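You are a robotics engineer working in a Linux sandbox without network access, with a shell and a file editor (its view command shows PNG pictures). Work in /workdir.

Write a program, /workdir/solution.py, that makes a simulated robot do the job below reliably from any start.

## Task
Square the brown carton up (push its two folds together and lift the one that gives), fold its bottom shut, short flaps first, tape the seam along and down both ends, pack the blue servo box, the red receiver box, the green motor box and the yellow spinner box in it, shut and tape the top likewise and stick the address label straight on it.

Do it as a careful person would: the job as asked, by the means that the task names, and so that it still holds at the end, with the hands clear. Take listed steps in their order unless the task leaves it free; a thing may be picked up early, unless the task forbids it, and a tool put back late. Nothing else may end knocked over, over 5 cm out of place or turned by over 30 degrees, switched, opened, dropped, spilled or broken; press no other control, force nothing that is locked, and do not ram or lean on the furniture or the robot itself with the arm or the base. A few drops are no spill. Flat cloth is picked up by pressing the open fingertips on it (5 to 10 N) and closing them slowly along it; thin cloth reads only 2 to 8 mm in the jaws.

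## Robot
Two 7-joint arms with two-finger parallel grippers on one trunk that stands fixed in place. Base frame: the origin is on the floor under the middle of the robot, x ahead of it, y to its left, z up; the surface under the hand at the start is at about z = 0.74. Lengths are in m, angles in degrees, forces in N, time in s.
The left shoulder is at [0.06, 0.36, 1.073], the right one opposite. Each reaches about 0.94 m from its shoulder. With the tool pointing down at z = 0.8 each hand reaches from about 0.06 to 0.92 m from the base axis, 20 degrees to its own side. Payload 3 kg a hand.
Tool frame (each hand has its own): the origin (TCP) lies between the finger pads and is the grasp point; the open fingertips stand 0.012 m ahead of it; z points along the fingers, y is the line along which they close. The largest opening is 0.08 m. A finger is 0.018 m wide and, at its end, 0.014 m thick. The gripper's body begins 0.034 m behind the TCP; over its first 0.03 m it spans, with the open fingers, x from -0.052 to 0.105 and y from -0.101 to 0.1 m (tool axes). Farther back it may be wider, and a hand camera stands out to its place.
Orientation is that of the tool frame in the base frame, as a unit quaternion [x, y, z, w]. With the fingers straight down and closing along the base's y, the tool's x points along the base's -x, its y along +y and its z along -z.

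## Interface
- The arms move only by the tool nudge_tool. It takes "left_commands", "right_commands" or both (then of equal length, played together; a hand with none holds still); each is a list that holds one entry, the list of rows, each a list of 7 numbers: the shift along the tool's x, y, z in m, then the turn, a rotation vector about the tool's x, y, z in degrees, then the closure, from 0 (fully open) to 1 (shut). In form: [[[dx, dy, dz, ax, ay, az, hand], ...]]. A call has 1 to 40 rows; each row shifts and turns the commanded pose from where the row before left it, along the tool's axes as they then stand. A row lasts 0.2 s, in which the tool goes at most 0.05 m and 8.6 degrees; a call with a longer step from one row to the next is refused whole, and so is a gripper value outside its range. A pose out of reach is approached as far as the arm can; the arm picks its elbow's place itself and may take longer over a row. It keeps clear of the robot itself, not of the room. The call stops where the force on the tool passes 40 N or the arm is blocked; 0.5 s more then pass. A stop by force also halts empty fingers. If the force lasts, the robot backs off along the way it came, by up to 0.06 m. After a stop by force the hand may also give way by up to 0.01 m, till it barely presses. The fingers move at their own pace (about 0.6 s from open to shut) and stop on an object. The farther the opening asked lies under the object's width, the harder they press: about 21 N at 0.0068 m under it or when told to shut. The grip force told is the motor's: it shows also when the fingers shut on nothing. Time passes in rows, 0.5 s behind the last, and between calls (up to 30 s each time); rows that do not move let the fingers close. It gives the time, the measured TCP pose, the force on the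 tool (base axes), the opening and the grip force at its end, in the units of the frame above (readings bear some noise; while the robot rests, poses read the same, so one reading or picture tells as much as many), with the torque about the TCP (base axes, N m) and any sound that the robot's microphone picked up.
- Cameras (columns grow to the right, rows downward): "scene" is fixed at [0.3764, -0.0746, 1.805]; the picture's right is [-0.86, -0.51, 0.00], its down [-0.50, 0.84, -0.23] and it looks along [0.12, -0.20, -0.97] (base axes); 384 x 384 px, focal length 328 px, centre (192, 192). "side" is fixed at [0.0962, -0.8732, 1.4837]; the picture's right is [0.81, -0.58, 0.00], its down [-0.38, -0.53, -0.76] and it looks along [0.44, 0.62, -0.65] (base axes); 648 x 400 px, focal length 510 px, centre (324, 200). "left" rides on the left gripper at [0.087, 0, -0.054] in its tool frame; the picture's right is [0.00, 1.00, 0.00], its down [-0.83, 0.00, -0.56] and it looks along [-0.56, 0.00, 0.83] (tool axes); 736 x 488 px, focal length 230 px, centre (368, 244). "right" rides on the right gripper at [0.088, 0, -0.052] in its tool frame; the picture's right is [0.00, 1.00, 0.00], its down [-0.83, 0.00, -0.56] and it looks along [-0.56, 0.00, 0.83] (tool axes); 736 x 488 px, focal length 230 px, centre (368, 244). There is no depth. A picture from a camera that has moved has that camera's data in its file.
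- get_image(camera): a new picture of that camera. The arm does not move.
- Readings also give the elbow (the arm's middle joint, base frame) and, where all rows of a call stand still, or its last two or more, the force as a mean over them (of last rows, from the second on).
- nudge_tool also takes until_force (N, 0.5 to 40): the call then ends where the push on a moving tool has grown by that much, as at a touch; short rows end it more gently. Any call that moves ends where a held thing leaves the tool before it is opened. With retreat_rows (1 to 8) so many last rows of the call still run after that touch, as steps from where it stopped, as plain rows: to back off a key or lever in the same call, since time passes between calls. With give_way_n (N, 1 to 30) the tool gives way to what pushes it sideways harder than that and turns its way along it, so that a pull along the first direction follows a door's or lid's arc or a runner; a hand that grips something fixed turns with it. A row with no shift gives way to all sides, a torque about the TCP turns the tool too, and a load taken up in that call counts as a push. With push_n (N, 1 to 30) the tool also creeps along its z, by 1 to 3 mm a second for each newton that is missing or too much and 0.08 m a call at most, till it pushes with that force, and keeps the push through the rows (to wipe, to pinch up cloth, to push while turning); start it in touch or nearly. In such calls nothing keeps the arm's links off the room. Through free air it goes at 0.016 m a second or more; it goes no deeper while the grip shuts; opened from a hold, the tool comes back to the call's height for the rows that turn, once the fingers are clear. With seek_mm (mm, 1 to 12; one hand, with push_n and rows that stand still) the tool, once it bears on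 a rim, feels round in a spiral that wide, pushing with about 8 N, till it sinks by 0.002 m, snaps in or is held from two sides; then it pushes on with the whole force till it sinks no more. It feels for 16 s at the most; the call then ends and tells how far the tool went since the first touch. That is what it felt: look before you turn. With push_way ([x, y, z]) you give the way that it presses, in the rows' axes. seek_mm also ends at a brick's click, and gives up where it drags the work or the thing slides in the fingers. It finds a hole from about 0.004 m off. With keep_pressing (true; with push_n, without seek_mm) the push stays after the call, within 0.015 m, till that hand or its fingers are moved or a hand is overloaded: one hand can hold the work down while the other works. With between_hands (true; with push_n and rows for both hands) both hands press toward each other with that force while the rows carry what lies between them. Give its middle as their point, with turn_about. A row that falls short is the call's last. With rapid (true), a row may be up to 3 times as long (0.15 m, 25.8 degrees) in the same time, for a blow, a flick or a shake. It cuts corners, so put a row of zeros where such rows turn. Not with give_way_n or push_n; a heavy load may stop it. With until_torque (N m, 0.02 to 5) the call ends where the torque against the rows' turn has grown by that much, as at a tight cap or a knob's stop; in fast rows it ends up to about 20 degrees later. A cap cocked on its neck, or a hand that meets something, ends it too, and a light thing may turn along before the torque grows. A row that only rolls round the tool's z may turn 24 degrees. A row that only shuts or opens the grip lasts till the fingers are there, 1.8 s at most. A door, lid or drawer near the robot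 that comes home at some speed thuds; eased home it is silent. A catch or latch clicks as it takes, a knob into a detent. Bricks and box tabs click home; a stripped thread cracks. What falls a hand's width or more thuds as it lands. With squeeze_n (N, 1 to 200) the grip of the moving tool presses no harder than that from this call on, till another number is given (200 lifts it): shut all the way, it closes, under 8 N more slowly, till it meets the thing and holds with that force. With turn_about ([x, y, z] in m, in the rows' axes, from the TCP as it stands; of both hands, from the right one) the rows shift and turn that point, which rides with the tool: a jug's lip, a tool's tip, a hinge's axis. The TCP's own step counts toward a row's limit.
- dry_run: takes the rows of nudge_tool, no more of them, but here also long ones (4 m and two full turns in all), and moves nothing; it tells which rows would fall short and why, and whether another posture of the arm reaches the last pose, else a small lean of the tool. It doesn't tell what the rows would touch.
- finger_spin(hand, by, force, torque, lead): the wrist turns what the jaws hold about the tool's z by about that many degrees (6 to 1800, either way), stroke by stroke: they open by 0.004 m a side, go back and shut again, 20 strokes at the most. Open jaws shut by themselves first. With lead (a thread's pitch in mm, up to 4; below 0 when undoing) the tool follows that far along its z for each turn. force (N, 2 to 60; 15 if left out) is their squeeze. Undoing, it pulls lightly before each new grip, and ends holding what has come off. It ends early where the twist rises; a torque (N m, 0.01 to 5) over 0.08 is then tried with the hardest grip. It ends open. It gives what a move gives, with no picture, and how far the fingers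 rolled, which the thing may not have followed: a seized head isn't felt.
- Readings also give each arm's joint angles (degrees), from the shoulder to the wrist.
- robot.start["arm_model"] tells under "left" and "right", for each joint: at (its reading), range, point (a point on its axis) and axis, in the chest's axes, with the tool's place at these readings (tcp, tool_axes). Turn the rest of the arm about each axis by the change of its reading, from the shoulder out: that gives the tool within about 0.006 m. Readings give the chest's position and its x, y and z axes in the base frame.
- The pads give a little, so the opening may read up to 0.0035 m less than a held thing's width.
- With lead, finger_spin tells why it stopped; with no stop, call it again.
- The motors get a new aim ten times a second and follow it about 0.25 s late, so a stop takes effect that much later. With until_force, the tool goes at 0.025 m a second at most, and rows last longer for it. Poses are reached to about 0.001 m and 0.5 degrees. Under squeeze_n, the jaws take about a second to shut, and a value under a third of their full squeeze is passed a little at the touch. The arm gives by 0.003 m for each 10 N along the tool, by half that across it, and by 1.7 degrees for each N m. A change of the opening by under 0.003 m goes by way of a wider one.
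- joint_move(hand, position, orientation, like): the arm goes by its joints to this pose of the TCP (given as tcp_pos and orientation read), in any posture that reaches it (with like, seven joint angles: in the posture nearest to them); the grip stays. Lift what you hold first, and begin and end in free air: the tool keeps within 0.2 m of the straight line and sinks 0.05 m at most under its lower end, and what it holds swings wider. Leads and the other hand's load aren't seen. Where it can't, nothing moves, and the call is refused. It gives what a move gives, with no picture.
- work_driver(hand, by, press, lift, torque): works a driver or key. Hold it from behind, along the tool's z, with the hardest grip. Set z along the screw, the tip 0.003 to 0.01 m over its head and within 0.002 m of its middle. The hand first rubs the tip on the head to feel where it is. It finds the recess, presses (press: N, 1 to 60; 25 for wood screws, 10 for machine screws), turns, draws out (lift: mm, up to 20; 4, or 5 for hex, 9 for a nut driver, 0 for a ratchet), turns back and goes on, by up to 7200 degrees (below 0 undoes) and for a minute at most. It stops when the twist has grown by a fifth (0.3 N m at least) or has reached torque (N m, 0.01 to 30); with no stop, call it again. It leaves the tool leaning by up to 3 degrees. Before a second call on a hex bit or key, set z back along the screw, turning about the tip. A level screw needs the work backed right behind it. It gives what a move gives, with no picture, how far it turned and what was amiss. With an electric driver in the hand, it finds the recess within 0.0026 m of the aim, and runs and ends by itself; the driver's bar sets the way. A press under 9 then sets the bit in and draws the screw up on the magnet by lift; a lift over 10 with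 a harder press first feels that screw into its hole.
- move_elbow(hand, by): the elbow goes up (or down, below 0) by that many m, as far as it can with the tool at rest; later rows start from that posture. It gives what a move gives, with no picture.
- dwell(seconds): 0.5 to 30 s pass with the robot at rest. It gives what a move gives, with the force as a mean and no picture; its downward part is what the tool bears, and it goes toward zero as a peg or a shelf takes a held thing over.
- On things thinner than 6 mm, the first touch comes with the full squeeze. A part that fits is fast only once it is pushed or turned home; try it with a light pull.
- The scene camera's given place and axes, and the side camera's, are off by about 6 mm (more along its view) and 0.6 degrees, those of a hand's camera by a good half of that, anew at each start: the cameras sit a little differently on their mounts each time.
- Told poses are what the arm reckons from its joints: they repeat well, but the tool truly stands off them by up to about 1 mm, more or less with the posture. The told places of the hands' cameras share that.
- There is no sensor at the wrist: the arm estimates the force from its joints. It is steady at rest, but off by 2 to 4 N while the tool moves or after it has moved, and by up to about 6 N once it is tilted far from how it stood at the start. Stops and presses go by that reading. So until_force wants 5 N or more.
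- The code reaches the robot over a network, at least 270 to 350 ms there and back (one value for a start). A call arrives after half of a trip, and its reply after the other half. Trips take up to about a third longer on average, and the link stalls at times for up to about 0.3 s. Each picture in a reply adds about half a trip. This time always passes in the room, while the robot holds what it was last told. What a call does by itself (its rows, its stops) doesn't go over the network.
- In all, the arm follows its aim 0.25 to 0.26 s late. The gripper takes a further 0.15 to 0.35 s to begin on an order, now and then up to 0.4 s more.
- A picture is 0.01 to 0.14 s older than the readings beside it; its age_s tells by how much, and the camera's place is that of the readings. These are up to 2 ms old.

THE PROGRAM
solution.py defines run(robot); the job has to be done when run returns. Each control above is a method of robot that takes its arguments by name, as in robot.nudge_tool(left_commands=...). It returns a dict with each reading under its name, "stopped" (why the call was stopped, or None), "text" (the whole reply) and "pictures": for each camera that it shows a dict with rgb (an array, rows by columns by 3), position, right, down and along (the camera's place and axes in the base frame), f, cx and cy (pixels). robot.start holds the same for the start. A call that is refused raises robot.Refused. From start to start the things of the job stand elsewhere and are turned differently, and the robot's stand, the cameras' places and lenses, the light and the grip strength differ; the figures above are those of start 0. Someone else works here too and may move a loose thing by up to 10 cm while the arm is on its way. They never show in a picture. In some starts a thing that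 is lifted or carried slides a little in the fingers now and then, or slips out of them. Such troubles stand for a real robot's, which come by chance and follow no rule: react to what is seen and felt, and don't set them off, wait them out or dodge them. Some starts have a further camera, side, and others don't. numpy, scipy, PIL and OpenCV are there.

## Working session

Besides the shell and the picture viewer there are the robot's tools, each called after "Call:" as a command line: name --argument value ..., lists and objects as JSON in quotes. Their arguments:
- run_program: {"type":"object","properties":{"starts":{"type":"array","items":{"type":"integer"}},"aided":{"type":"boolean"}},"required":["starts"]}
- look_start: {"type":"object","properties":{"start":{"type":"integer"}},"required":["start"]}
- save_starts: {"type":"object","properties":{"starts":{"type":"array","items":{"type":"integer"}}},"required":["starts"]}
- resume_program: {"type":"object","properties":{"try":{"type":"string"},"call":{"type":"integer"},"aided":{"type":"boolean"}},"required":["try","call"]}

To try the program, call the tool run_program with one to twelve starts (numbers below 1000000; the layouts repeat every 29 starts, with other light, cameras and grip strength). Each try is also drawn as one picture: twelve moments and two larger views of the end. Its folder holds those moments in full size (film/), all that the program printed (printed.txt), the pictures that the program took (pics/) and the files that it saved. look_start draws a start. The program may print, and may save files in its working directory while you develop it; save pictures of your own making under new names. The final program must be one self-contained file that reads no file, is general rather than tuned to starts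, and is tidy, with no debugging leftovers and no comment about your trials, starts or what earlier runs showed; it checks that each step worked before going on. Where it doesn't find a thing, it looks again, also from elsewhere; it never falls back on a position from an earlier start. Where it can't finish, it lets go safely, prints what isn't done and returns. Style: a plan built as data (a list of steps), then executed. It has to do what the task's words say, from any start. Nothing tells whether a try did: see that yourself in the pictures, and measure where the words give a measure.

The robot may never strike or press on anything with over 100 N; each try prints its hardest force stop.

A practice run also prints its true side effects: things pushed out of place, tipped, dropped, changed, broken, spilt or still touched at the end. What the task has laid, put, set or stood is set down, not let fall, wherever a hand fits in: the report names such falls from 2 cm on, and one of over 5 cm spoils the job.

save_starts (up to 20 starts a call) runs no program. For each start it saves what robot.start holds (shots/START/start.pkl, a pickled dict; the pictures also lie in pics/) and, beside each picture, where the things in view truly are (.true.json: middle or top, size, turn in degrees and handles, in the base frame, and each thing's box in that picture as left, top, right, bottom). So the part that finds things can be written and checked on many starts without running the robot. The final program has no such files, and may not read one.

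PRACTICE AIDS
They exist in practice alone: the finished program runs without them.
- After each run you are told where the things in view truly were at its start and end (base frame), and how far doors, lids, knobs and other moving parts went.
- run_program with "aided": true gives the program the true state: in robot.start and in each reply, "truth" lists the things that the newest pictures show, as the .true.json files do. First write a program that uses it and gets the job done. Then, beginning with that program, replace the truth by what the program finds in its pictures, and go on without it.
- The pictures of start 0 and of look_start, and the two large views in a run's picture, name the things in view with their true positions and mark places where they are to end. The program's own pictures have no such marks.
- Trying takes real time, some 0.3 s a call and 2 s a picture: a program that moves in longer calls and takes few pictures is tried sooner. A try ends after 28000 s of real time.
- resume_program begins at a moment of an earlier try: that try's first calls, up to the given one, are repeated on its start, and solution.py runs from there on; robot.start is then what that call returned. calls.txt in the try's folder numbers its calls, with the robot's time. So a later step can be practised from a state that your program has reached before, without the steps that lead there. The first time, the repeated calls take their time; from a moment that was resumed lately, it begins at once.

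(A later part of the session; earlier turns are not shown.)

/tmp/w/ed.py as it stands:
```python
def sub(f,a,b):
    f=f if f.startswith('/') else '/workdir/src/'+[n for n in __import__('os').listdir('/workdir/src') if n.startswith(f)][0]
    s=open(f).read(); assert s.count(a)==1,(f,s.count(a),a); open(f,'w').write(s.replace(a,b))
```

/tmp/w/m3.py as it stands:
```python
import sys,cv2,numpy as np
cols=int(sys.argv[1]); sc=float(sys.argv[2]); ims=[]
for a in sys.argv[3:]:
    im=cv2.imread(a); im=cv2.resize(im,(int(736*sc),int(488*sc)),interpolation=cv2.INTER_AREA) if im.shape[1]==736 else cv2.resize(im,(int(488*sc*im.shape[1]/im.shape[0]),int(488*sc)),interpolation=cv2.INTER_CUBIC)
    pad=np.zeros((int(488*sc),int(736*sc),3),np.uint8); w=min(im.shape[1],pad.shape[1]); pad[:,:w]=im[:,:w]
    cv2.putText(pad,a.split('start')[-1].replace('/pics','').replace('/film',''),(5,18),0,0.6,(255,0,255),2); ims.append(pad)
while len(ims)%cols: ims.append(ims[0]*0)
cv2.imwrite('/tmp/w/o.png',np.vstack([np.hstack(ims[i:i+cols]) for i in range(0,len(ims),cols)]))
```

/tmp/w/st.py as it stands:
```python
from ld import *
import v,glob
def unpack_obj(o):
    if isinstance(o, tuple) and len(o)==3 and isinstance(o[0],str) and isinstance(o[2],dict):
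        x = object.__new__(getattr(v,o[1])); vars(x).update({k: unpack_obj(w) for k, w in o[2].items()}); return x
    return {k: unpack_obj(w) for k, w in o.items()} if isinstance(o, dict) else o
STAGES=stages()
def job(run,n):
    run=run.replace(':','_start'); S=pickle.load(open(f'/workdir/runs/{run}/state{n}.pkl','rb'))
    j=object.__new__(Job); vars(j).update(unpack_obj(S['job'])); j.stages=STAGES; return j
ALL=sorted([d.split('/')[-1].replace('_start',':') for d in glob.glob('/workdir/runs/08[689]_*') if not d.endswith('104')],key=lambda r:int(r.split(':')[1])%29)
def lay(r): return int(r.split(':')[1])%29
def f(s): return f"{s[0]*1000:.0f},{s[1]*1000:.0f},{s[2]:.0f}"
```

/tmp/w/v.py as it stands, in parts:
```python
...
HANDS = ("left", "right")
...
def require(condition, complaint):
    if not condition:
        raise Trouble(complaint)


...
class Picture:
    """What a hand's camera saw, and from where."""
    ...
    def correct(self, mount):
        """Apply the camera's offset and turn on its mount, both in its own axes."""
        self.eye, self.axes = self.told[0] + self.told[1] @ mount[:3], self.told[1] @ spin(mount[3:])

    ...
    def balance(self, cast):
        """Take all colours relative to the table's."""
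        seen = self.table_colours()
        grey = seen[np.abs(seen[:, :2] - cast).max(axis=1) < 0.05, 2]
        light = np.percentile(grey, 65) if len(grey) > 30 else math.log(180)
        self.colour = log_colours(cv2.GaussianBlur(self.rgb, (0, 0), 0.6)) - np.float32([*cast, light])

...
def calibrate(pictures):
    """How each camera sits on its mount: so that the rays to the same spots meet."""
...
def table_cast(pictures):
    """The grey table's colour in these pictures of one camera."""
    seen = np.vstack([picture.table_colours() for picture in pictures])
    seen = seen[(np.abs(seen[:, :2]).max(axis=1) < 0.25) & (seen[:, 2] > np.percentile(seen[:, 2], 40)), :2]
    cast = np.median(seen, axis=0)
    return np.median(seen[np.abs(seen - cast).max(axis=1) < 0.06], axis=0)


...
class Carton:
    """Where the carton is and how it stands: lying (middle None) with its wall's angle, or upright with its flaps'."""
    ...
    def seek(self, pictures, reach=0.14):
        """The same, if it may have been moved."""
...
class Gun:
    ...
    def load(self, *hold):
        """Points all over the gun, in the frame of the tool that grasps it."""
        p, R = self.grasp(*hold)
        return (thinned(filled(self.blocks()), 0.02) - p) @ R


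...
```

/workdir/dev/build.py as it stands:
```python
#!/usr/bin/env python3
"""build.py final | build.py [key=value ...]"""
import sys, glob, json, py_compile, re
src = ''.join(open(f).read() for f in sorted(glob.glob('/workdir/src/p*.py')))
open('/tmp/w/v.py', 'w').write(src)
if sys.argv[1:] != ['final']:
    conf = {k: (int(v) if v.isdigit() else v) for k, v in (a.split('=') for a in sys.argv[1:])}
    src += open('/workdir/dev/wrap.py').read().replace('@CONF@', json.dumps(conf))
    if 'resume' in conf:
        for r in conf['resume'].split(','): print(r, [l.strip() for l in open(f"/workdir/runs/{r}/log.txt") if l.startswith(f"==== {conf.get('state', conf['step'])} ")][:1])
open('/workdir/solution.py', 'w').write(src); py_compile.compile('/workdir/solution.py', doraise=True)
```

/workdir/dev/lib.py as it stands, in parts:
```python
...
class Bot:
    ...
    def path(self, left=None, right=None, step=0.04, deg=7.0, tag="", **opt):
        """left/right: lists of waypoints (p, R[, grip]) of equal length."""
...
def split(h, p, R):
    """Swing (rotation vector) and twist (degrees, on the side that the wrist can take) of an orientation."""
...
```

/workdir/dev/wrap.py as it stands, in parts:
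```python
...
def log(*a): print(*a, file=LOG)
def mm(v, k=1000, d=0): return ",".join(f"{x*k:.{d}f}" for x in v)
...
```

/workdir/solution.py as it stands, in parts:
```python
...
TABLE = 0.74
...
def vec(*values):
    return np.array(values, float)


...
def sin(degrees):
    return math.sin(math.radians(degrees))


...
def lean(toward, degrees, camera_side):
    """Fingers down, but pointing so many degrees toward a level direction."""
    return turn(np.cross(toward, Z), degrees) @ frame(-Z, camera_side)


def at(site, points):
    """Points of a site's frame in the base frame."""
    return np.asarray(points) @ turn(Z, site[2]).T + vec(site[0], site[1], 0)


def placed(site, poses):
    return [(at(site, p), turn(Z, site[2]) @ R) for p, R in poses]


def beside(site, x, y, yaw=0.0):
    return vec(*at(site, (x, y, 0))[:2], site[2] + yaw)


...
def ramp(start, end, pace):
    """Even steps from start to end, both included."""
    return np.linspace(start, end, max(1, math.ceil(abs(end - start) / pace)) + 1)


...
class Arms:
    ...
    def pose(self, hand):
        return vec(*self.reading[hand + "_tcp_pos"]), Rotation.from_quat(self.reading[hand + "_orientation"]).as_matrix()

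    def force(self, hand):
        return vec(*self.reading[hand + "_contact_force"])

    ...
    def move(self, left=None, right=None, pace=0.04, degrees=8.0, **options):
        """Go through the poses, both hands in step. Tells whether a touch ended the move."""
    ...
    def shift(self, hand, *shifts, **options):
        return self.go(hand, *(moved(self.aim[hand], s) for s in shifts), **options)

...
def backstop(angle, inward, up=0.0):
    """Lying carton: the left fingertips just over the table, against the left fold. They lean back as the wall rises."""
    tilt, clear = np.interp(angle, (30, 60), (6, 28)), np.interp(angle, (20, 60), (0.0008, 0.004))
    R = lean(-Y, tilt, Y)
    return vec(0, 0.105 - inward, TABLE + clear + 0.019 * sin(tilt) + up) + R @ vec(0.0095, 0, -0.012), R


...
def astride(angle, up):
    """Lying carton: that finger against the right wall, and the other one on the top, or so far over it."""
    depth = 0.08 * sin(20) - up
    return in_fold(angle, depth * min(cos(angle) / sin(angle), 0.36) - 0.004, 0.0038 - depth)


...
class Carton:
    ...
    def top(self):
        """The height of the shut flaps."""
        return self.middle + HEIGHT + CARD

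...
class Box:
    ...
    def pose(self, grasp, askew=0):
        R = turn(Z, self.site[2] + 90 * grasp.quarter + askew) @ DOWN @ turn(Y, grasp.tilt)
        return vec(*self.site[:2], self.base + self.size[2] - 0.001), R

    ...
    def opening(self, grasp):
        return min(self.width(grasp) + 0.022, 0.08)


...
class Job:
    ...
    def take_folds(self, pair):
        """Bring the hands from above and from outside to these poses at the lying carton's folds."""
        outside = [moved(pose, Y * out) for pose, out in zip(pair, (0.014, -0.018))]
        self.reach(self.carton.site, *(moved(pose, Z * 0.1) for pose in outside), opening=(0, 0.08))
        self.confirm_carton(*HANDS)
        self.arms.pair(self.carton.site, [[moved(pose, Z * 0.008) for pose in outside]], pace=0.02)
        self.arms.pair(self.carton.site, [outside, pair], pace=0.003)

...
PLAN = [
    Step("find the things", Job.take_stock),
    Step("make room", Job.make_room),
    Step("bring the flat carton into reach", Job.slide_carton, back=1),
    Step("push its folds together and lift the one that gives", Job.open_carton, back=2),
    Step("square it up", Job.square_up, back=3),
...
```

View /tmp/w/e2.png

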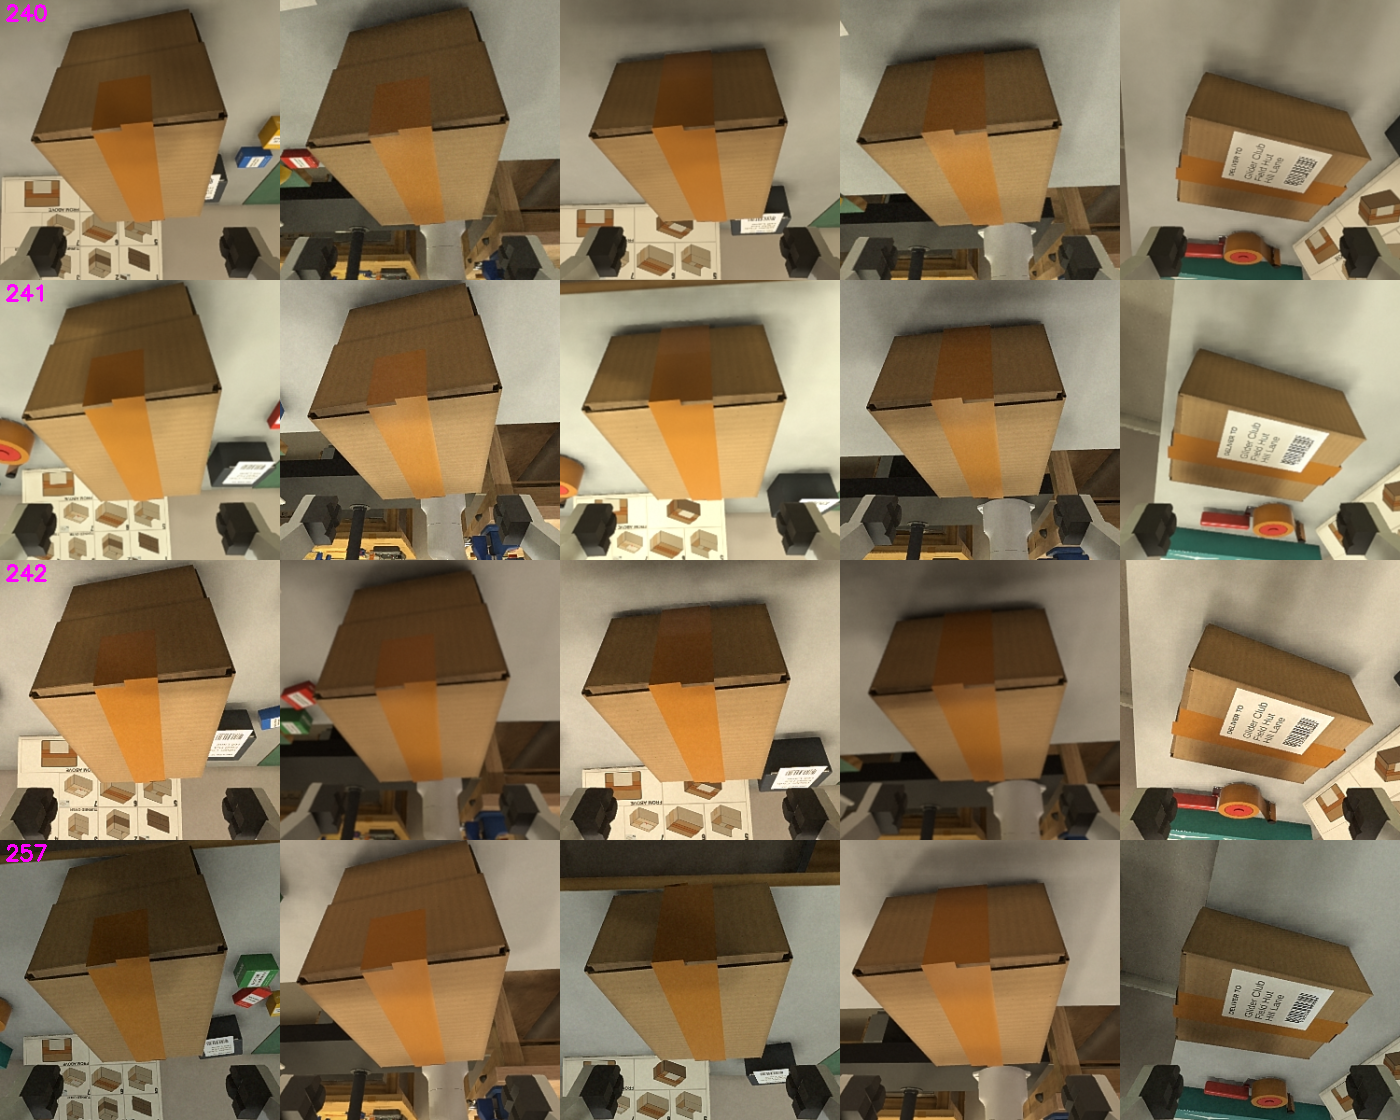

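```bash
cd /tmp/w; cat > t208.py <<'E'
from st import *
import json
RUN='104_start234'
fs=sorted(glob.glob(f'/workdir/runs/{RUN}/pics/*.png')); print(' '.join(os.path.basename(x)[:-4] for x in fs[4:62]))
def pic(f_,w=0.08):
    h=f_.split('_')[-1][:-4]; sh=json.load(open(f_[:-4]+'.json')); sh['rgb']=cv2.imread(f_)[...,::-1]
    return Picture(h,sh,w,np.zeros(6))
P0=[pic(x) for x in fs[4:12]]
m=calibrate(P0)
for p in P0: p.correct(m[p.hand])
casts={h:table_cast([p for p in P0 if p.hand==h]) for h in HANDS}
def pic2(x):
    p=pic(x); p.correct(m[p.hand]); p.balance(casts[p.hand]); return p
# the k-th get_image call <-> the k-th picture
calls=[l.split() for l in open(f'/workdir/runs/{RUN}/calls.txt') if l[0].isdigit()]
g=[int(c[0]) for c in calls if c[3]=='get_image']; byc=dict(zip(g,fs[4:]))
c=Carton((0.52,-0.303,-0.7),None,[2])
for pair in ((49,50),(62,63),(80,81),(90,91),(105,106)):
    c,q=c.seek([pic2(byc[n]) for n in pair]); print(pair,c.site*(1000,1000,1),c.angles,round(q,2))
    if pair==(62,63): keep=c
S=pickle.load(open('/workdir/runs/105_start234/state4.pkl','rb'))
S['job']['carton'][2].update(site=keep.site,angles=keep.angles); S['mounts'],S['casts']=m,casts
os.makedirs('/workdir/runs/x234',exist_ok=True)
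pickle.dump(S,open('/workdir/runs/x234/state4.pkl','wb')); open('/workdir/runs/x234/log.txt','w').write('')
E
python3 t208.py; for r in 099 100 101; do ls /workdir/runs/ | grep ^$r; done; sed -E 's/ q[-0-9,]{15,}//g' /workdir/runs/099_start195/log.txt | sed -n '/==== 4/,$p' | head -16 | cut -c1-200;  sed -E 's/ q[-0-9,]{15,}//g' /workdir/runs/100_start195/log.txt | head -24 | cut -c1-200
```

```text
002_left 003_right 006_left 007_right 009_left 010_right 013_left 014_right 017_right 019_right 031_right 034_right 036_right 048_right 051_left 052_right 055_right 063_left 064_right 067_left 068_right 080_left 081_right 084_left 085_right 102_left 103_right 114_left 115_right 118_left 119_right 121_left 122_right 124_left 125_right 128_left 129_right 131_left 132_right 134_left 136_right 152_left 153_right 164_left 165_right 167_left 168_right 170_left 171_right 173_left 174_right 177_left 178_right 180_left 182_left 192_left 193_right 196_left
(49, 50) [ 521.51  -308.492   -2.161] [2.015] 0.89
(62, 63) [ 521.507 -309.942   -2.088] [23.607] 0.77
(80, 81) [ 525.369 -209.142   -2.064] [26.128] 0.79
(90, 91) [ 525.012 -209.411   -1.833] [27.213] 0.72
(105, 106) [ 524.983 -209.186   -1.812] [27.003] 0.73
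099_start195
100_start137
101_start110
==== 4 square it up after call 65 cpu 28
[66] nudge take_folds:1675 t166 |L 540,-172,854 F-0,-1,2 w0.0 |R 510,-524,913 F1,0,-1 w79.6
   FIT card 530,-301 -4.9 q0.65 d 0,-2 -0.2
[69] nudge take_folds:1677 t169 |L 541,-173,763 F-0,-2,2 w0.0 |R 511,-523,823 F1,-1,-1 w79.6
[70] nudge take_folds:1678 t172 |L 538,-186,754 F-0,1,1 w0.0 |R 513,-506,814 F1,-1,-1 w79.8 ## C[530,-301,742 y-95 t0] 
[71] nudge square_up:1711 t178 |L 540,-182,760 F4,2,1 w0.0 |R 521,-404,894 F2,-2,-1 w80.0 ## C[529,-302,744 y-94 t1] Bw=103 Lw=77 Rw=77 
[72] nudge square_up:1712 t180 |R 523,-387,895 F-0,-6,11 w80.0 ## C[529,-313,742 y-94 t0] Bw=89 Lw=91 Rw=91 
[73] nudge square_up:1713 t184 |L 550,-43,959 F1,-1,0 w0.0
[74] nudge square_up:1714 t190 |R 528,-311,851 F-0,-2,6 w79.8 ## C[528,-316,742 y-94 t0] Bw=45 Lw=135 Rw=135 
[75] dwell square_up:1715 t194 |L 550,-43,959 F2,0,2 w0.0 |R 528,-311,851 F-0,-2,6 w79.8
[76] nudge square_up:1717 t198 |R 520,-408,962 F2,-1,-1 w79.6 ## C[529,-306,742 y-95 t0] Bw=91 Lw=89 Rw=89 
[77] nudge see_carton:1515 t204 |L 484,-200,1030 F0,-0,1 w80.0 |R 572,-424,1030 F1,0,-1 w79.6
   SEE 529,-308 y-4.5 a89 sk0 q0.73 err -0.1,-1.6 y0.5 true 89
   peak 13 
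sed: can't read /workdir/runs/100_start195/log.txt: No such file or directory
```

```bash
cd /workdir; cat > /tmp/w/exp1.py <<'E'

def experiment(self):
    arms, site = self.arms, self.carton.site
    upright = beside(site, 0, -0.01)
    look = lambda: self.eyes.look("left", "right")
    look()
    exp = {"left": placed(site, [backstop(77, 0.002, 0.0007)])[0], "right": placed(upright, [astride(90, -0.006)])[0]}
    for h in HANDS: log(h, 'expected', mm(exp[h][0], 1000, 1), 'is', mm(arms.pose(h)[0], 1000, 1), 'F', arms.force(h))
    arms.aim.update(exp); arms.opening.update(left=0, right=0.08)
    press = placed(upright, [astride(90, up) for up in (0.003, -0.001, -0.006)])
    arms.move(right=placed(upright, [astride(90, 0.011)]), pace=0.008)
    arms.move(right=press, pace=0.008)
    look()
    R = lean(-Y, 38, Y)
    back = (vec(0, 0.103, TABLE + 0.016 + 0.019 * sin(38)) + R @ vec(0.0095, 0, -0.012), R)
    arms.move(right=placed(site, [astride(77, 0.003)]), pace=0.008)
    arms.move(left=placed(site, [back]), pace=0.004, degrees=3)
    arms.move(right=placed(site, [astride(a, 0.003) for a in (81, 85)]), pace=0.008)
    arms.move(right=placed(site, [astride(90, up) for up in (0.003, -0.001, -0.006)]), pace=0.008)
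    look()
    upright = site
    arms.shift("left", at((0, 0, site[2]), (0, 0.04, 0.05)), at((0, 0, site[2]), (0, 0.14, 0.2)), pace=0.02)
    arms.move(right=placed(upright, [astride(a, np.interp(a, (100, 120), (-0.006, -0.003))) for a in ramp(90, 135, 2)]))
PLAN[4] = PLAN[4]._replace(action=experiment)
E
python3 dev/build.py attempts=1 resume=x234 step=4 last=4; cat /tmp/w/exp1.py >> solution.py; python3 -m py_compile solution.py
```

```text
x234 []
```

Call:
resume_program --try "104_start234" --call 70 --aided true

```text
start 234: the program ran to its end; ended at 194 s after 14 calls; force stops 0; side effects: parcel right is still touched; parcel back is still touched; picture: runs/106_start234/film.png
truly, at the start (base frame, m): brown carton middle [0.495, -0.365, 0.742], turned -102.0 degrees; blue servo box middle [0.445, -0.037, 0.754], turned 117.0 degrees; brown carton inside top [0.451, -0.356, 0.818], turned -102.0 degrees; red receiver box middle [0.423, -0.156, 0.752], turned 101.0 degrees; green motor box middle [0.53, -0.148, 0.76], turned -72.0 degrees; yellow spinner box middle [0.638, -0.076, 0.758], turned -167.0 degrees; address label middle [0.737, -0.165, 0.815], turned -93.0 degrees; brown carton back wall middle [0.465, -0.512, 0.751], turned to 178.0 degrees (shut 90.0, open 0.0); brown carton back bottom flap middle [0.378, -0.494, 0.751], turned to 0.0 degrees (shut 90.0, open 0.0); brown carton back top flap middle [0.552, -0.53, 0.751], turned to 0.0 degrees (shut 90.0, open 0.0); grey sock middle [0.561, 0.08, 0.769], its own corners (two of the hem, then the upper outer ends) [[0.535, 0.045, 0.745], [0.59, 0.097, 0.749], [0.548, 0.116, 0.75], [0.593, 0.121, 0.75]], the middle of its top edge [0.559, 0.041, 0.775],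 21% lying open; brown carton front bottom flap middle [0.408, -0.348, 0.742], turned to 0.0 degrees (shut 90.0, open 0.0); brown carton left wall middle [0.501, -0.336, 0.748], turned to 2.0 degrees (shut 90.0, open 0.0); brown carton front top flap middle [0.582, -0.383, 0.742], turned to 0.0 degrees (shut 90.0, open 0.0); brown carton left bottom flap middle [0.417, -0.319, 0.748], turned to 0.0 degrees (shut 90.0, open 0.0); brown carton left top flap middle [0.584, -0.353, 0.748], turned to 0.0 degrees (shut 90.0, open 0.0)
truly, at the end (base frame, m): brown carton middle [0.521, -0.315, 0.742], turned -92.0 degrees; blue servo box middle [0.445, -0.037, 0.754], turned 117.0 degrees; brown carton inside top [0.476, -0.313, 0.818], turned -92.0 degrees; red receiver box middle [0.722, -0.038, 0.752], turned 180.0 degrees; green motor box middle [0.736, -0.629, 0.76], turned -90.0 degrees; yellow spinner box middle [0.638, -0.076, 0.758], turned -167.0 degrees; address label middle [0.737, -0.165, 0.815], turned -93.0 degrees; brown carton right wall middle [0.519, -0.368, 0.798], turned to 135.0 degrees (shut 90.0, open 0.0); brown carton back wall middle [0.525, -0.209, 0.851], turned to 45.0 degrees (shut 90.0, open 0.0); brown carton right top flap middle [0.604, -0.371, 0.798], turned to -0.0 degrees (shut 90.0, open 0.0); brown carton right bottom flap middle [0.434, -0.365, 0.798], turned to -0.0 degrees (shut 90.0, open 0.0); brown carton back top flap middle [0.614, -0.212, 0.851], turned to 0.0 degrees (shut 90.0, open 0.0); brown carton back bottom flap middle [0.436, -0.205, 0.851], turned to 0.0 degrees (shut 90.0, open 0.0); brown carton front top flap middle [0.61, -0.318, 0.742], turned to 0.1 degrees (shut 90.0, open 0.0); brown carton front bottom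 flap middle [0.432, -0.312, 0.742], turned to 0.1 degrees (shut 90.0, open 0.0); brown carton left wall middle [0.527, -0.155, 0.795], turned to 135.0 degrees (shut 90.0, open 0.0)
truly, parts that move: brown carton back wall turns from 90 (shut) to 0 (open) degrees: 178 at the start, 45 to 178 on the way, 45 at the end; brown carton back bottom flap turns from 90 (shut) to 0 (open) degrees: 0 at the start, 0 to 0 on the way, 0 at the end; brown carton back top flap turns from 90 (shut) to 0 (open) degrees: 0 at the start, 0 to 0 on the way, 0 at the end; brown carton front bottom flap turns from 90 (shut) to 0 (open) degrees: 0 at the start, 0 to 0.1 on the way, 0.1 at the end; brown carton left wall turns from 90 (shut) to 0 (open) degrees: 2 at the start, 2 to 135 on the way, 135 at the end; brown carton front top flap turns from 90 (shut) to 0 (open) degrees: 0 at the start, 0 to 0.1 on the way, 0.1 at the end; brown carton left bottom flap turns from 90 (shut) to 0 (open) degrees: 0 at the start, 0 to 0 on the way, 0 at the end; brown carton left top flap turns from 90 (shut) to 0 (open) degrees: 0 at the start, 0 to 0 on the way, 0 at the end
The carton is packed, taped and labelled.
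```

```bash
cd /workdir; cp /tmp/w/final_104.py solution.py; sed -E 's/ q[-0-9,]{15,}//g' runs/106_start234/log.txt | cut -c1-220; R=runs/106_start234; python3 /tmp/w/m3.py 2 0.9 $(ls $R/pics/*.png | tail -6)
```

```text
==== 4 square it up after call 63 cpu 0
[64] get_i <lambda>:2360 ## add[737,-165,815 y-93 t0] blu[445,-37,754 y117 t0] C[522,-309,748 y-92 t3] Bb=0 Bt=0 Bw=102 Fb=0 Ft=0 Lb=0 Lt=0 Lw=78 gre[736,-629,760 y-90 t0] lab[763,-167,777 y-93 t0] red[722,-38,752 y180 t
[65] get_i <lambda>:2360 ## C[523,-308,748 y-92 t3] Rb=-0 Rw=78 
left expected 525.8,-193.0,759.8 is 526.9,-188.2,760.0 F [-0.7 14.5  1.9]
right expected 518.4,-395.4,889.6 is 520.6,-403.5,898.8 F [ -2.6 -18.8  20.6]
[66] nudge experiment:2366 t175 |R 520,-400,908 F-1,-12,4 w80.1 ## C[522,-310,753 y-92 t6] Bw=103 Lw=77 Rw=77 
[67] nudge experiment:2367 t176 |R 521,-403,899 F-1,-20,21 w80.3 ## C[523,-310,747 y-92 t3] Bw=101 Lw=79 Rw=79 
[70] nudge experiment:2371 t179 |R 518,-414,895 F1,-3,2 w80.0 ## C[521,-313,744 y-92 t1] Bw=103 Lw=77 Rw=77 
[71] nudge experiment:2372 t180 |L 526,-192,772 F2,3,-0 w0.0 ## C[521,-310,744 y-92 t1] Bw=104 Lw=76 Rw=76 
[72] nudge experiment:2373 t182 |R 519,-397,898 F-0,-4,1 w80.0 ## C[521,-313,744 y-92 t1] Bw=95 Lw=85 Rw=85 
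[73] nudge experiment:2374 t184 |R 519,-388,895 F-3,-5,14 w80.0 ## C[521,-315,742 y-92 t0] Bw=88 Lw=92 Rw=92 
[75] get_i <lambda>:2360 ## Rt=-0 
[76] nudge experiment:2377 t188 |L 530,-53,972 F1,2,1 w0.0
[77] nudge experiment:2378 t194 |R 522,-311,851 F-0,-3,10 w79.8 ## Bw=45 Lw=135 Rw=135 
   peak 29 
```

View /tmp/w/o.png

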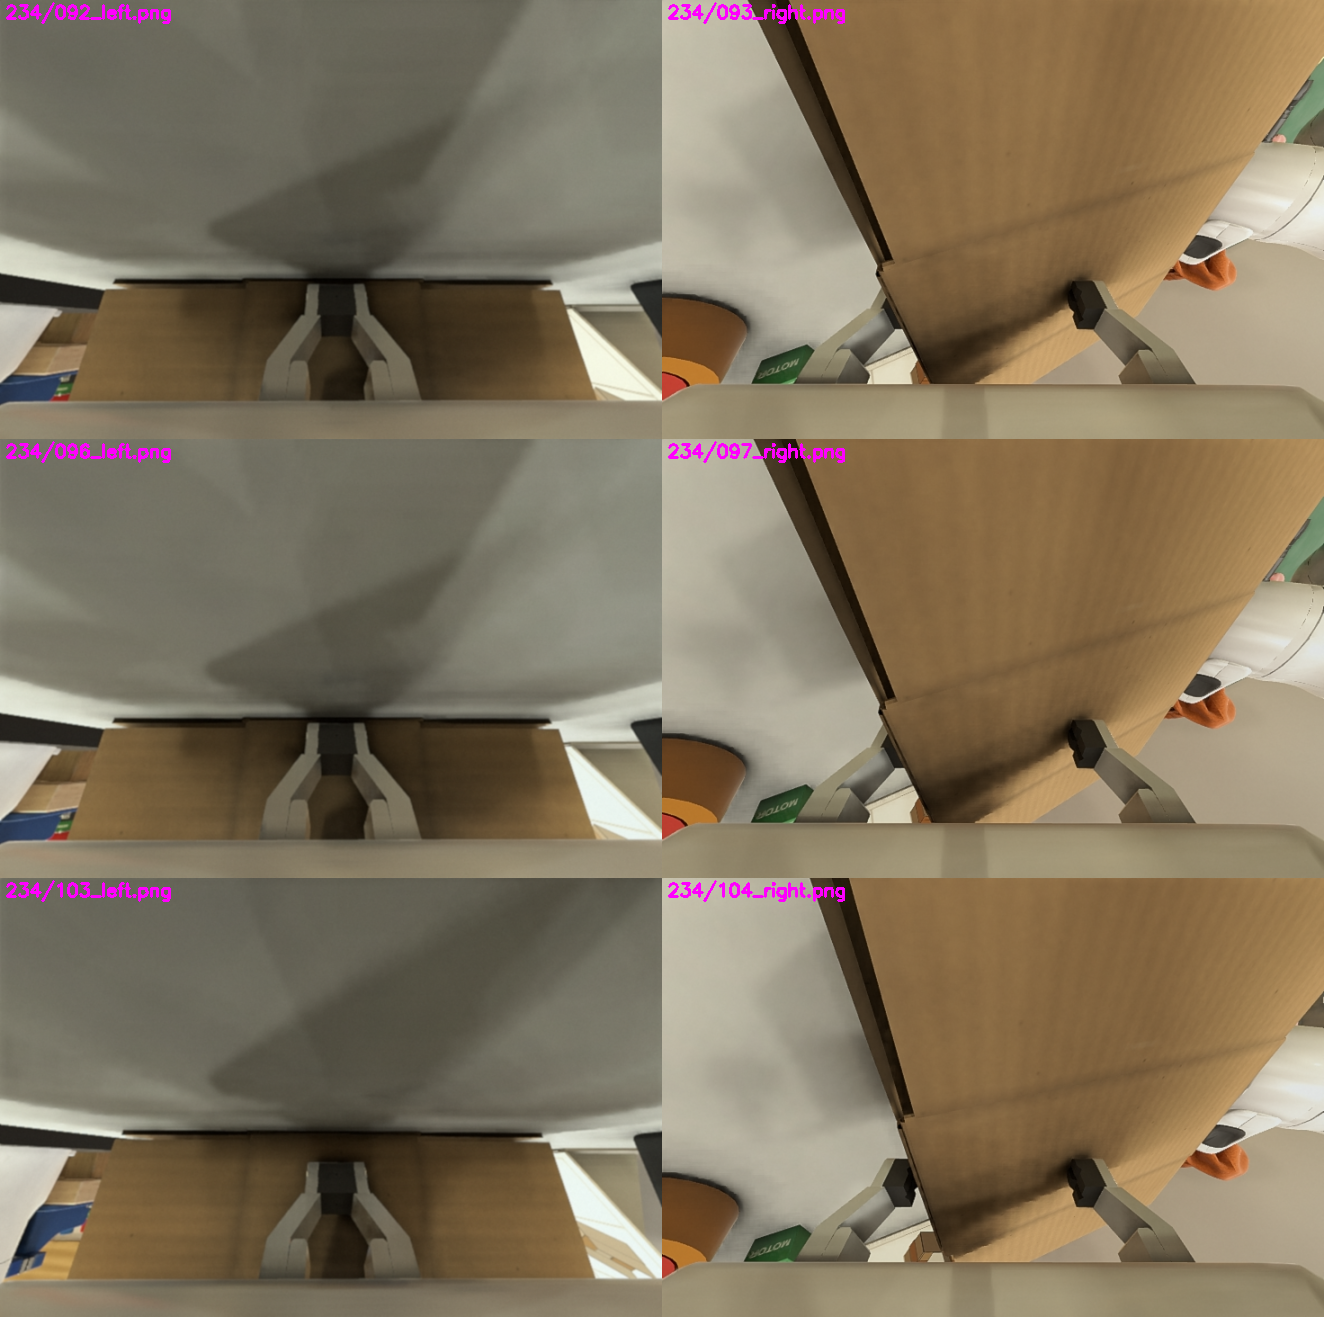

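```bash
cd /tmp/w; cat > e107.py <<'E'
from ed import sub
sub('p3','''def backstop(angle, inward, up=0.0):
    """Lying carton: the left fingertips just over the table, against the left fold. They lean back as the wall rises."""
    tilt, clear = np.interp(angle, (30, 60), (6, 28)), np.interp(angle, (20, 60), (0.0008, 0.004))''',
'''def backstop(angle, inward, up=0.0, most=28):
    """Lying carton: the left fingertips just over the table, against the left fold. They lean back as the wall rises."""
    tilt, clear = np.interp(angle, (30, 60), (6, most)), np.interp(angle, (20, 60), (0.0008, 0.004))''')
sub('p6','''        upright = beside(site, 0, -0.01)
        self.take_folds(rising[0])
        arms.pair(site, rising[1:], pace=0.008, degrees=3)
        press = placed(upright, [astride(90, up) for up in (0.003, -0.001, -0.006)])
        arms.move(right=press, pace=0.008)
        for _ in range(2):
            if arms.force("right")[1] < -9:  # The press holds the base back, so that the wall stands short of upright.
                arms.move(right=placed(upright, [astride(90, 0.011)]), pace=0.008)
                arms.move(right=press, pace=0.008)
''','''        self.take_folds(rising[0])
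        arms.pair(site, rising[1:], pace=0.008, degrees=3)
        upright = self.press_upright(site)
''')
sub('p6','''    def square_up(self):''','''    def press_upright(self, site):
        """Push the wall upright and press on the top. Gives the carton's site, which the left hand's body shifts.

        A hard push back means that the wall stands short of upright: the base is held by the press, or the wall is
        jammed against the left hand, which then leans out of its way."""
        arms, shifted = self.arms, beside(site, 0, -0.01)
        press = [astride(90, up) for up in (0.003, -0.001, -0.006)]
        for again in range(3):
            if again:
                arms.move(right=placed(shifted, [astride(90, 0.011)]), pace=0.008)
            arms.move(right=placed(shifted, press), pace=0.008)
            if arms.force("right")[1] >= -9:
                return shifted
        arms.move(right=placed(site, [astride(77, 0.003)]), pace=0.008)
        arms.move(left=placed(site, [backstop(77, 0.002, 0.012, 38)]), pace=0.004, degrees=3)
        arms.move(right=placed(site, [astride(angle, 0.003) for angle in (81, 85)]), pace=0.008)
        arms.move(right=placed(site, press), pace=0.008)
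        return site

    def square_up(self):''')
E
python3 e107.py; cd /workdir; cat > /tmp/w/exp2.py <<'E'

def experiment(self):
    arms, site = self.arms, self.carton.site
    self.eyes.look("left", "right")
    arms.aim.update(left=placed(site, [backstop(77, 0.002, 0.0007)])[0], right=placed(beside(site, 0, -0.01), [astride(90, -0.006)])[0])
    arms.opening.update(left=0, right=0.08)
    self.take_folds = lambda *a: None
    arms.pair = lambda *a, **k: vars(arms).pop('pair')
    self.square_up()
    del self.take_folds
PLAN[4] = PLAN[4]._replace(action=experiment)
E
python3 dev/build.py attempts=1 resume=x234 step=4 last=5; cat /tmp/w/exp2.py >> solution.py; python3 -m py_compile solution.py
```

```text
x234 []
```

Call:
resume_program --try "104_start234" --call 70 --aided true

```text
start 234: the program ran to its end; ended at 247 s after 30 calls; force stops 0; side effects: none; picture: runs/107_start234/film.png
truly, at the start (base frame, m): brown carton middle [0.495, -0.365, 0.742], turned -102.0 degrees; blue servo box middle [0.445, -0.037, 0.754], turned 117.0 degrees; brown carton inside top [0.451, -0.356, 0.818], turned -102.0 degrees; red receiver box middle [0.423, -0.156, 0.752], turned 101.0 degrees; green motor box middle [0.53, -0.148, 0.76], turned -72.0 degrees; yellow spinner box middle [0.638, -0.076, 0.758], turned -167.0 degrees; address label middle [0.737, -0.165, 0.815], turned -93.0 degrees; brown carton back wall middle [0.465, -0.512, 0.751], turned to 178.0 degrees (shut 90.0, open 0.0); brown carton back bottom flap middle [0.378, -0.494, 0.751], turned to 0.0 degrees (shut 90.0, open 0.0); brown carton back top flap middle [0.552, -0.53, 0.751], turned to 0.0 degrees (shut 90.0, open 0.0); grey sock middle [0.561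, 0.08, 0.769], its own corners (two of the hem, then the upper outer ends) [[0.535, 0.045, 0.745], [0.59, 0.097, 0.749], [0.548, 0.116, 0.75], [0.593, 0.121, 0.75]], the middle of its top edge [0.559, 0.041, 0.775], 21% lying open; brown carton front bottom flap middle [0.408, -0.348, 0.742], turned to 0.0 degrees (shut 90.0, open 0.0); brown carton left wall middle [0.501, -0.336, 0.748], turned to 2.0 degrees (shut 90.0, open 0.0); brown carton front top flap middle [0.582, -0.383, 0.742], turned to 0.0 degrees (shut 90.0, open 0.0); brown carton left bottom flap middle [0.417, -0.319, 0.748], turned to 0.0 degrees (shut 90.0, open 0.0); brown carton left top flap middle [0.584, -0.353, 0.748], turned to 0.0 degrees (shut 90.0, open 0.0)
truly, at the end (base frame, m): brown carton middle [0.475, -0.31, 0.866], turned -90.0 degrees; blue servo box middle [0.445, -0.037, 0.754], turned 117.0 degrees; brown carton inside top [0.552, -0.309, 0.911], turned -90.0 degrees; red receiver box middle [0.722, -0.038, 0.752], turned 180.0 degrees; green motor box middle [0.736, -0.629, 0.76], turned -90.0 degrees; yellow spinner box middle [0.638, -0.076, 0.758], turned -167.0 degrees; address label middle [0.737, -0.165, 0.815], turned -93.0 degrees; brown carton left bottom flap middle [0.552, -0.203, 0.951], turned to 0.0 degrees (shut 90.0, open 0.0); brown carton right bottom flap middle [0.552, -0.417, 0.951], turned to -0.0 degrees (shut 90.0, open 0.0); brown carton back bottom flap middle [0.629, -0.31, 0.955], turned to 0.0 degrees (shut 90.0, open 0.0); brown carton front bottom flap middle [0.475, -0.31, 0.955], turned to 0.1 degrees (shut 90.0, open 0.0); brown carton left wall middle [0.552, -0.203, 0.866], turned to 89.6 degrees (shut 90.0, open 0.0); brown carton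 right wall middle [0.553, -0.417, 0.866], turned to 89.6 degrees (shut 90.0, open 0.0); brown carton back wall middle [0.629, -0.31, 0.866], turned to 90.4 degrees (shut 90.0, open 0.0); brown carton left top flap middle [0.552, -0.203, 0.782], turned to 0.0 degrees (shut 90.0, open 0.0); brown carton right top flap middle [0.552, -0.417, 0.782], turned to -0.0 degrees (shut 90.0, open 0.0)
truly, parts that move: brown carton back wall turns from 90 (shut) to 0 (open) degrees: 178 at the start, 45 to 178 on the way, 90.4 at the end; brown carton back bottom flap turns from 90 (shut) to 0 (open) degrees: 0 at the start, 0 to 0 on the way, 0 at the end; brown carton back top flap turns from 90 (shut) to 0 (open) degrees: 0 at the start, -0.1 to 0 on the way, -0.1 at the end; brown carton front bottom flap turns from 90 (shut) to 0 (open) degrees: 0 at the start, 0 to 0.1 on the way, 0.1 at the end; brown carton left wall turns from 90 (shut) to 0 (open) degrees: 2 at the start, 2 to 135 on the way, 89.6 at the end; brown carton front top flap turns from 90 (shut) to 0 (open) degrees: 0 at the start, 0 to 0.1 on the way, 0.1 at the end; brown carton left bottom flap turns from 90 (shut) to 0 (open) degrees: 0 at the start, 0 to 0 on the way, 0 at the end; brown carton left top flap turns from 90 (shut) to 0 (open) degrees: 0 at the start, 0 to 0 on the way, 0 at the end
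The carton is packed, taped and labelled.
```

```bash
cd /workdir; python3 dev/build.py final; sed -E 's/ q[-0-9,]{15,}//g' runs/107_start234/log.txt | cut -c1-190 | head -40; diff /tmp/w/final_104.py solution.py
```

```text
==== 4 square it up after call 63 cpu 0
[64] get_i experiment:2372 ## add[737,-165,815 y-93 t0] blu[445,-37,754 y117 t0] C[522,-309,748 y-92 t3] Bb=0 Bt=0 Bw=102 Fb=0 Ft=0 Lb=0 Lt=0 Lw=78 Rb=-0 Rw=78 gre[736,-629,760 y-90 t0] red[
[65] get_i experiment:2372 ## C[523,-308,748 y-92 t3] 
[66] nudge press_upright:1714 t175 |R 521,-403,898 F-3,-18,20 w80.3 ## C[523,-308,747 y-92 t3] 
[67] nudge press_upright:1713 t176 |R 519,-400,908 F1,-11,4 w80.0 ## C[522,-310,753 y-92 t6] Bw=103 Lw=77 Rw=77 
[68] nudge press_upright:1714 t178 |R 521,-403,899 F-3,-18,19 w80.3 ## C[523,-310,747 y-92 t3] Bw=101 Lw=79 Rw=79 
[69] nudge press_upright:1713 t179 |R 520,-399,908 F0,-11,3 w80.0 ## C[522,-310,753 y-92 t6] Bw=103 Lw=77 Rw=77 
[70] nudge press_upright:1714 t181 |R 521,-403,898 F0,-17,19 w80.3 ## C[523,-310,747 y-92 t3] Bw=101 Lw=79 Rw=79 
[71] nudge press_upright:1717 t182 |R 517,-414,895 F-0,-3,2 w80.0 ## C[521,-313,744 y-92 t1] Bw=102 Lw=78 Rw=78 
[72] nudge press_upright:1718 t184 |L 526,-192,772 F1,2,2 w0.0 ## C[521,-310,744 y-92 t1] Bw=104 Lw=76 Rw=76 
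[73] nudge press_upright:1719 t186 |R 519,-398,898 F-0,-4,2 w80.0 ## C[521,-313,744 y-92 t1] Bw=95 Lw=85 Rw=85 
[74] nudge press_upright:1720 t187 |R 519,-388,895 F-5,-5,16 w80.0 ## C[521,-315,742 y-92 t0] Bw=88 Lw=92 Rw=92 
[75] nudge square_up:1732 t191 |L 531,-53,972 F1,0,0 w0.0 ## Bw=87 Lw=93 Rw=93 
[76] nudge square_up:1733 t197 |R 522,-312,851 F-3,-2,10 w79.7 ## Bw=45 Lw=135 Rw=135 
[77] dwell square_up:1734 t200 |L 531,-53,972 F1,1,1 w0.0 |R 522,-311,851 F-2,-2,9 w79.7
[78] nudge square_up:1736 t206 |R 518,-409,961 F-0,0,-1 w79.6 ## C[521,-305,742 y-92 t0] Bw=91 Lw=89 Rw=89 
[79] nudge see_carton:1516 t211 |L 477,-202,1032 F1,-1,-1 w80.0 |R 566,-424,1030 F-0,1,-0 w79.6
[80] get_i see_carton:1516 ## gun[583,-686,769 y1 t0] 
[81] get_i see_carton:1516 ## Rt=-0 
   SEE 522,-306 y-1.8 a89 sk0 q0.75 err 1.0,-1.5 y0.2 true 89
   peak 27 
==== 5 stand it bottom up after call 81 cpu 1
[82] nudge stand_up:1748 t218 |L 526,-154,975 F-0,2,2 w0.0 |R 517,-464,974 F0,-0,1 w0.0
   FIT card 520,-306 -1.6 q0.71 d -1,0 0.2
[85] nudge stand_up:1750 t222 |L 526,-177,855 F1,1,0 w0.0 |R 517,-440,855 F0,-0,-0 w0.0
[86] nudge stand_up:1751 t223 |L 526,-183,855 F1,10,0 w0.0 |R 517,-436,855 F0,-8,1 w0.0 ## C[522,-304,742 y-92 t0] Bw=92 Lw=88 Rw=88 
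[87] nudge stand_up:1752 t226 |L 526,-187,950 F0,11,-0 w0.0 |R 518,-432,950 F-0,-11,2 w0.0 ## C[522,-305,843 y-92 t0] 
[88] nudge stand_up:1753 t231 |L 581,-188,950 F1,11,2 w0.0 |R 580,-434,950 F0,-12,0 w0.0 ## C[477,-309,940 y-90 t86] Bw=91 Lw=89 Rw=89 
[89] nudge stand_up:1755 t233 |L 582,-187,889 F1,9,1 w0.0 |R 579,-434,889 F-1,-10,1 w0.0 ## C[477,-309,876 y-90 t85] Bw=90 Lw=90 Rw=90 
[90] nudge stand_up:1756 t238 |L 579,-151,869 F2,0,2 w0.0 |R 580,-471,869 F1,-1,1 w0.0 ## C[475,-310,866 y-90 t90] 
[91] nudge see_carton:1516 t246 |L 521,-199,1127 F-0,1,-0 w79.8 |R 609,-422,1127 F-1,0,0 w79.6
   SEE 553,-312 y89.7 a3,3,2,0 sk0 q0.70 err 0.8,-1.7 y-0.3 true -0,0,0,0
   peak 12 
714c714
< def backstop(angle, inward, up=0.0):
---
> def backstop(angle, inward, up=0.0, most=28):
716c716
<     tilt, clear = np.interp(angle, (30, 60), (6, 28)), np.interp(angle, (20, 60), (0.0008, 0.004))
---
>     tilt, clear = np.interp(angle, (30, 60), (6, most)), np.interp(angle, (20, 60), (0.0008, 0.004))
1703a1704,1722
>     def press_upright(self, site):
>         """Push the wall upright and press on the top. Gives the carton's site, which the left hand's body shifts.
> 
>         A hard push back means that the wall stands short of upright: the base is held by the press, or the wall is
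>         jammed against the left hand, which then leans out of its way."""
>         arms, shifted = self.arms, beside(site, 0, -0.01)
>         press = [astride(90, up) for up in (0.003, -0.001, -0.006)]
>         for again in range(3):
>             if again:
>                 arms.move(right=placed(shifted, [astride(90, 0.011)]), pace=0.008)
>             arms.move(right=placed(shifted, press), pace=0.008)
>             if arms.force("right")[1] >= -9:
>                 return shifted
>         arms.move(right=placed(site, [astride(77, 0.003)]), pace=0.008)
>         arms.move(left=placed(site, [backstop(77, 0.002, 0.012, 38)]), pace=0.004, degrees=3)
>         arms.move(right=placed(site, [astride(angle, 0.003) for angle in (81, 85)]), pace=0.008)
>         arms.move(right=placed(site, press), pace=0.008)
>         return site
> 
1710d1728
<         upright = beside(site, 0, -0.01)
1713,1718c1731
<         press = placed(upright, [astride(90, up) for up in (0.003, -0.001, -0.006)])
<         arms.move(right=press, pace=0.008)
<         for _ in range(2):
<             if arms.force("right")[1] < -9:  # The press holds the base back, so that the wall stands short of upright.
<                 arms.move(right=placed(upright, [astride(90, 0.011)]), pace=0.008)
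<                 arms.move(right=press, pace=0.008)
---
>         upright = self.press_upright(site)
```

```bash
cd /tmp/w; python3 - <<'E'
from ed import sub
sub('p6','''        arms.move(right=placed(site, press), pace=0.008)
        return site
''','''        arms.move(right=placed(site, press), pace=0.008)
        require(arms.force("right")[1] >= -12, "the carton's wall doesn't come upright")
        return site
''')
E
cd /workdir; python3 dev/build.py attempts=1 resume=105_start234 step=4 last=5
```

```text
105_start234 ['==== 4 square it up after call 63 cpu 21']
```

Call:
resume_program --try "105_start234" --call 63 --aided false

```text
start 234: the program ran to its end; ended at 241 s after 34 calls; force stops 0; side effects: none; picture: runs/108_start234/film.png
truly, at the start (base frame, m): brown carton middle [0.495, -0.365, 0.742], turned -102.0 degrees; blue servo box middle [0.445, -0.037, 0.754], turned 117.0 degrees; brown carton inside top [0.451, -0.356, 0.818], turned -102.0 degrees; red receiver box middle [0.423, -0.156, 0.752], turned 101.0 degrees; green motor box middle [0.53, -0.148, 0.76], turned -72.0 degrees; yellow spinner box middle [0.638, -0.076, 0.758], turned -167.0 degrees; address label middle [0.737, -0.165, 0.815], turned -93.0 degrees; brown carton back wall middle [0.465, -0.512, 0.751], turned to 178.0 degrees (shut 90.0, open 0.0); brown carton back bottom flap middle [0.378, -0.494, 0.751], turned to 0.0 degrees (shut 90.0, open 0.0); brown carton back top flap middle [0.552, -0.53, 0.751], turned to 0.0 degrees (shut 90.0, open 0.0); grey sock middle [0.561, 0.08, 0.769], its own corners (two of the hem, then the upper outer ends) [[0.535, 0.045, 0.745], [0.59, 0.097, 0.749], [0.548, 0.116, 0.75], [0.593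, 0.121, 0.75]], the middle of its top edge [0.559, 0.041, 0.775], 21% lying open; brown carton front bottom flap middle [0.408, -0.348, 0.742], turned to 0.0 degrees (shut 90.0, open 0.0); brown carton left wall middle [0.501, -0.336, 0.748], turned to 2.0 degrees (shut 90.0, open 0.0); brown carton front top flap middle [0.582, -0.383, 0.742], turned to 0.0 degrees (shut 90.0, open 0.0); brown carton left bottom flap middle [0.417, -0.319, 0.748], turned to 0.0 degrees (shut 90.0, open 0.0); brown carton left top flap middle [0.584, -0.353, 0.748], turned to 0.0 degrees (shut 90.0, open 0.0)
truly, at the end (base frame, m): brown carton middle [0.477, -0.309, 0.866], turned -90.0 degrees; blue servo box middle [0.445, -0.037, 0.754], turned 117.0 degrees; brown carton inside top [0.553, -0.309, 0.911], turned -90.0 degrees; red receiver box middle [0.72, -0.038, 0.752], turned -180.0 degrees; green motor box middle [0.737, -0.629, 0.76], turned -89.0 degrees; yellow spinner box middle [0.638, -0.076, 0.758], turned -167.0 degrees; address label middle [0.737, -0.165, 0.815], turned -93.0 degrees; brown carton left bottom flap middle [0.553, -0.203, 0.951], turned to 0.0 degrees (shut 90.0, open 0.0); brown carton right bottom flap middle [0.553, -0.416, 0.951], turned to -0.0 degrees (shut 90.0, open 0.0); brown carton back bottom flap middle [0.63, -0.31, 0.955], turned to 0.0 degrees (shut 90.0, open 0.0); brown carton front bottom flap middle [0.477, -0.309, 0.955], turned to 0.0 degrees (shut 90.0, open 0.0); brown carton left wall middle [0.553, -0.203, 0.866], turned to 89.8 degrees (shut 90.0, open 0.0); brown carton right wall middle [0.554, -0.416, 0.866], turned to 89.8 degrees (shut 90.0, open 0.0); brown carton back wall middle [0.63, -0.31, 0.866], turned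 to 90.2 degrees (shut 90.0, open 0.0); brown carton left top flap middle [0.553, -0.203, 0.782], turned to 0.0 degrees (shut 90.0, open 0.0); brown carton right top flap middle [0.553, -0.416, 0.782], turned to -0.0 degrees (shut 90.0, open 0.0)
truly, parts that move: brown carton back wall turns from 90 (shut) to 0 (open) degrees: 178 at the start, 45 to 178 on the way, 90.2 at the end; brown carton back bottom flap turns from 90 (shut) to 0 (open) degrees: 0 at the start, 0 to 0 on the way, 0 at the end; brown carton back top flap turns from 90 (shut) to 0 (open) degrees: 0 at the start, 0 to 0 on the way, 0 at the end; brown carton front bottom flap turns from 90 (shut) to 0 (open) degrees: 0 at the start, 0 to 0.1 on the way, 0 at the end; brown carton left wall turns from 90 (shut) to 0 (open) degrees: 2 at the start, 2 to 135 on the way, 89.8 at the end; brown carton front top flap turns from 90 (shut) to 0 (open) degrees: 0 at the start, 0 to 0.1 on the way, 0.1 at the end; brown carton left bottom flap turns from 90 (shut) to 0 (open) degrees: 0 at the start, 0 to 0 on the way, 0 at the end; brown carton left top flap turns from 90 (shut) to 0 (open) degrees: 0 at the start, 0 to 0 on the way, 0 at the end
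The carton is packed, taped and labelled.
```

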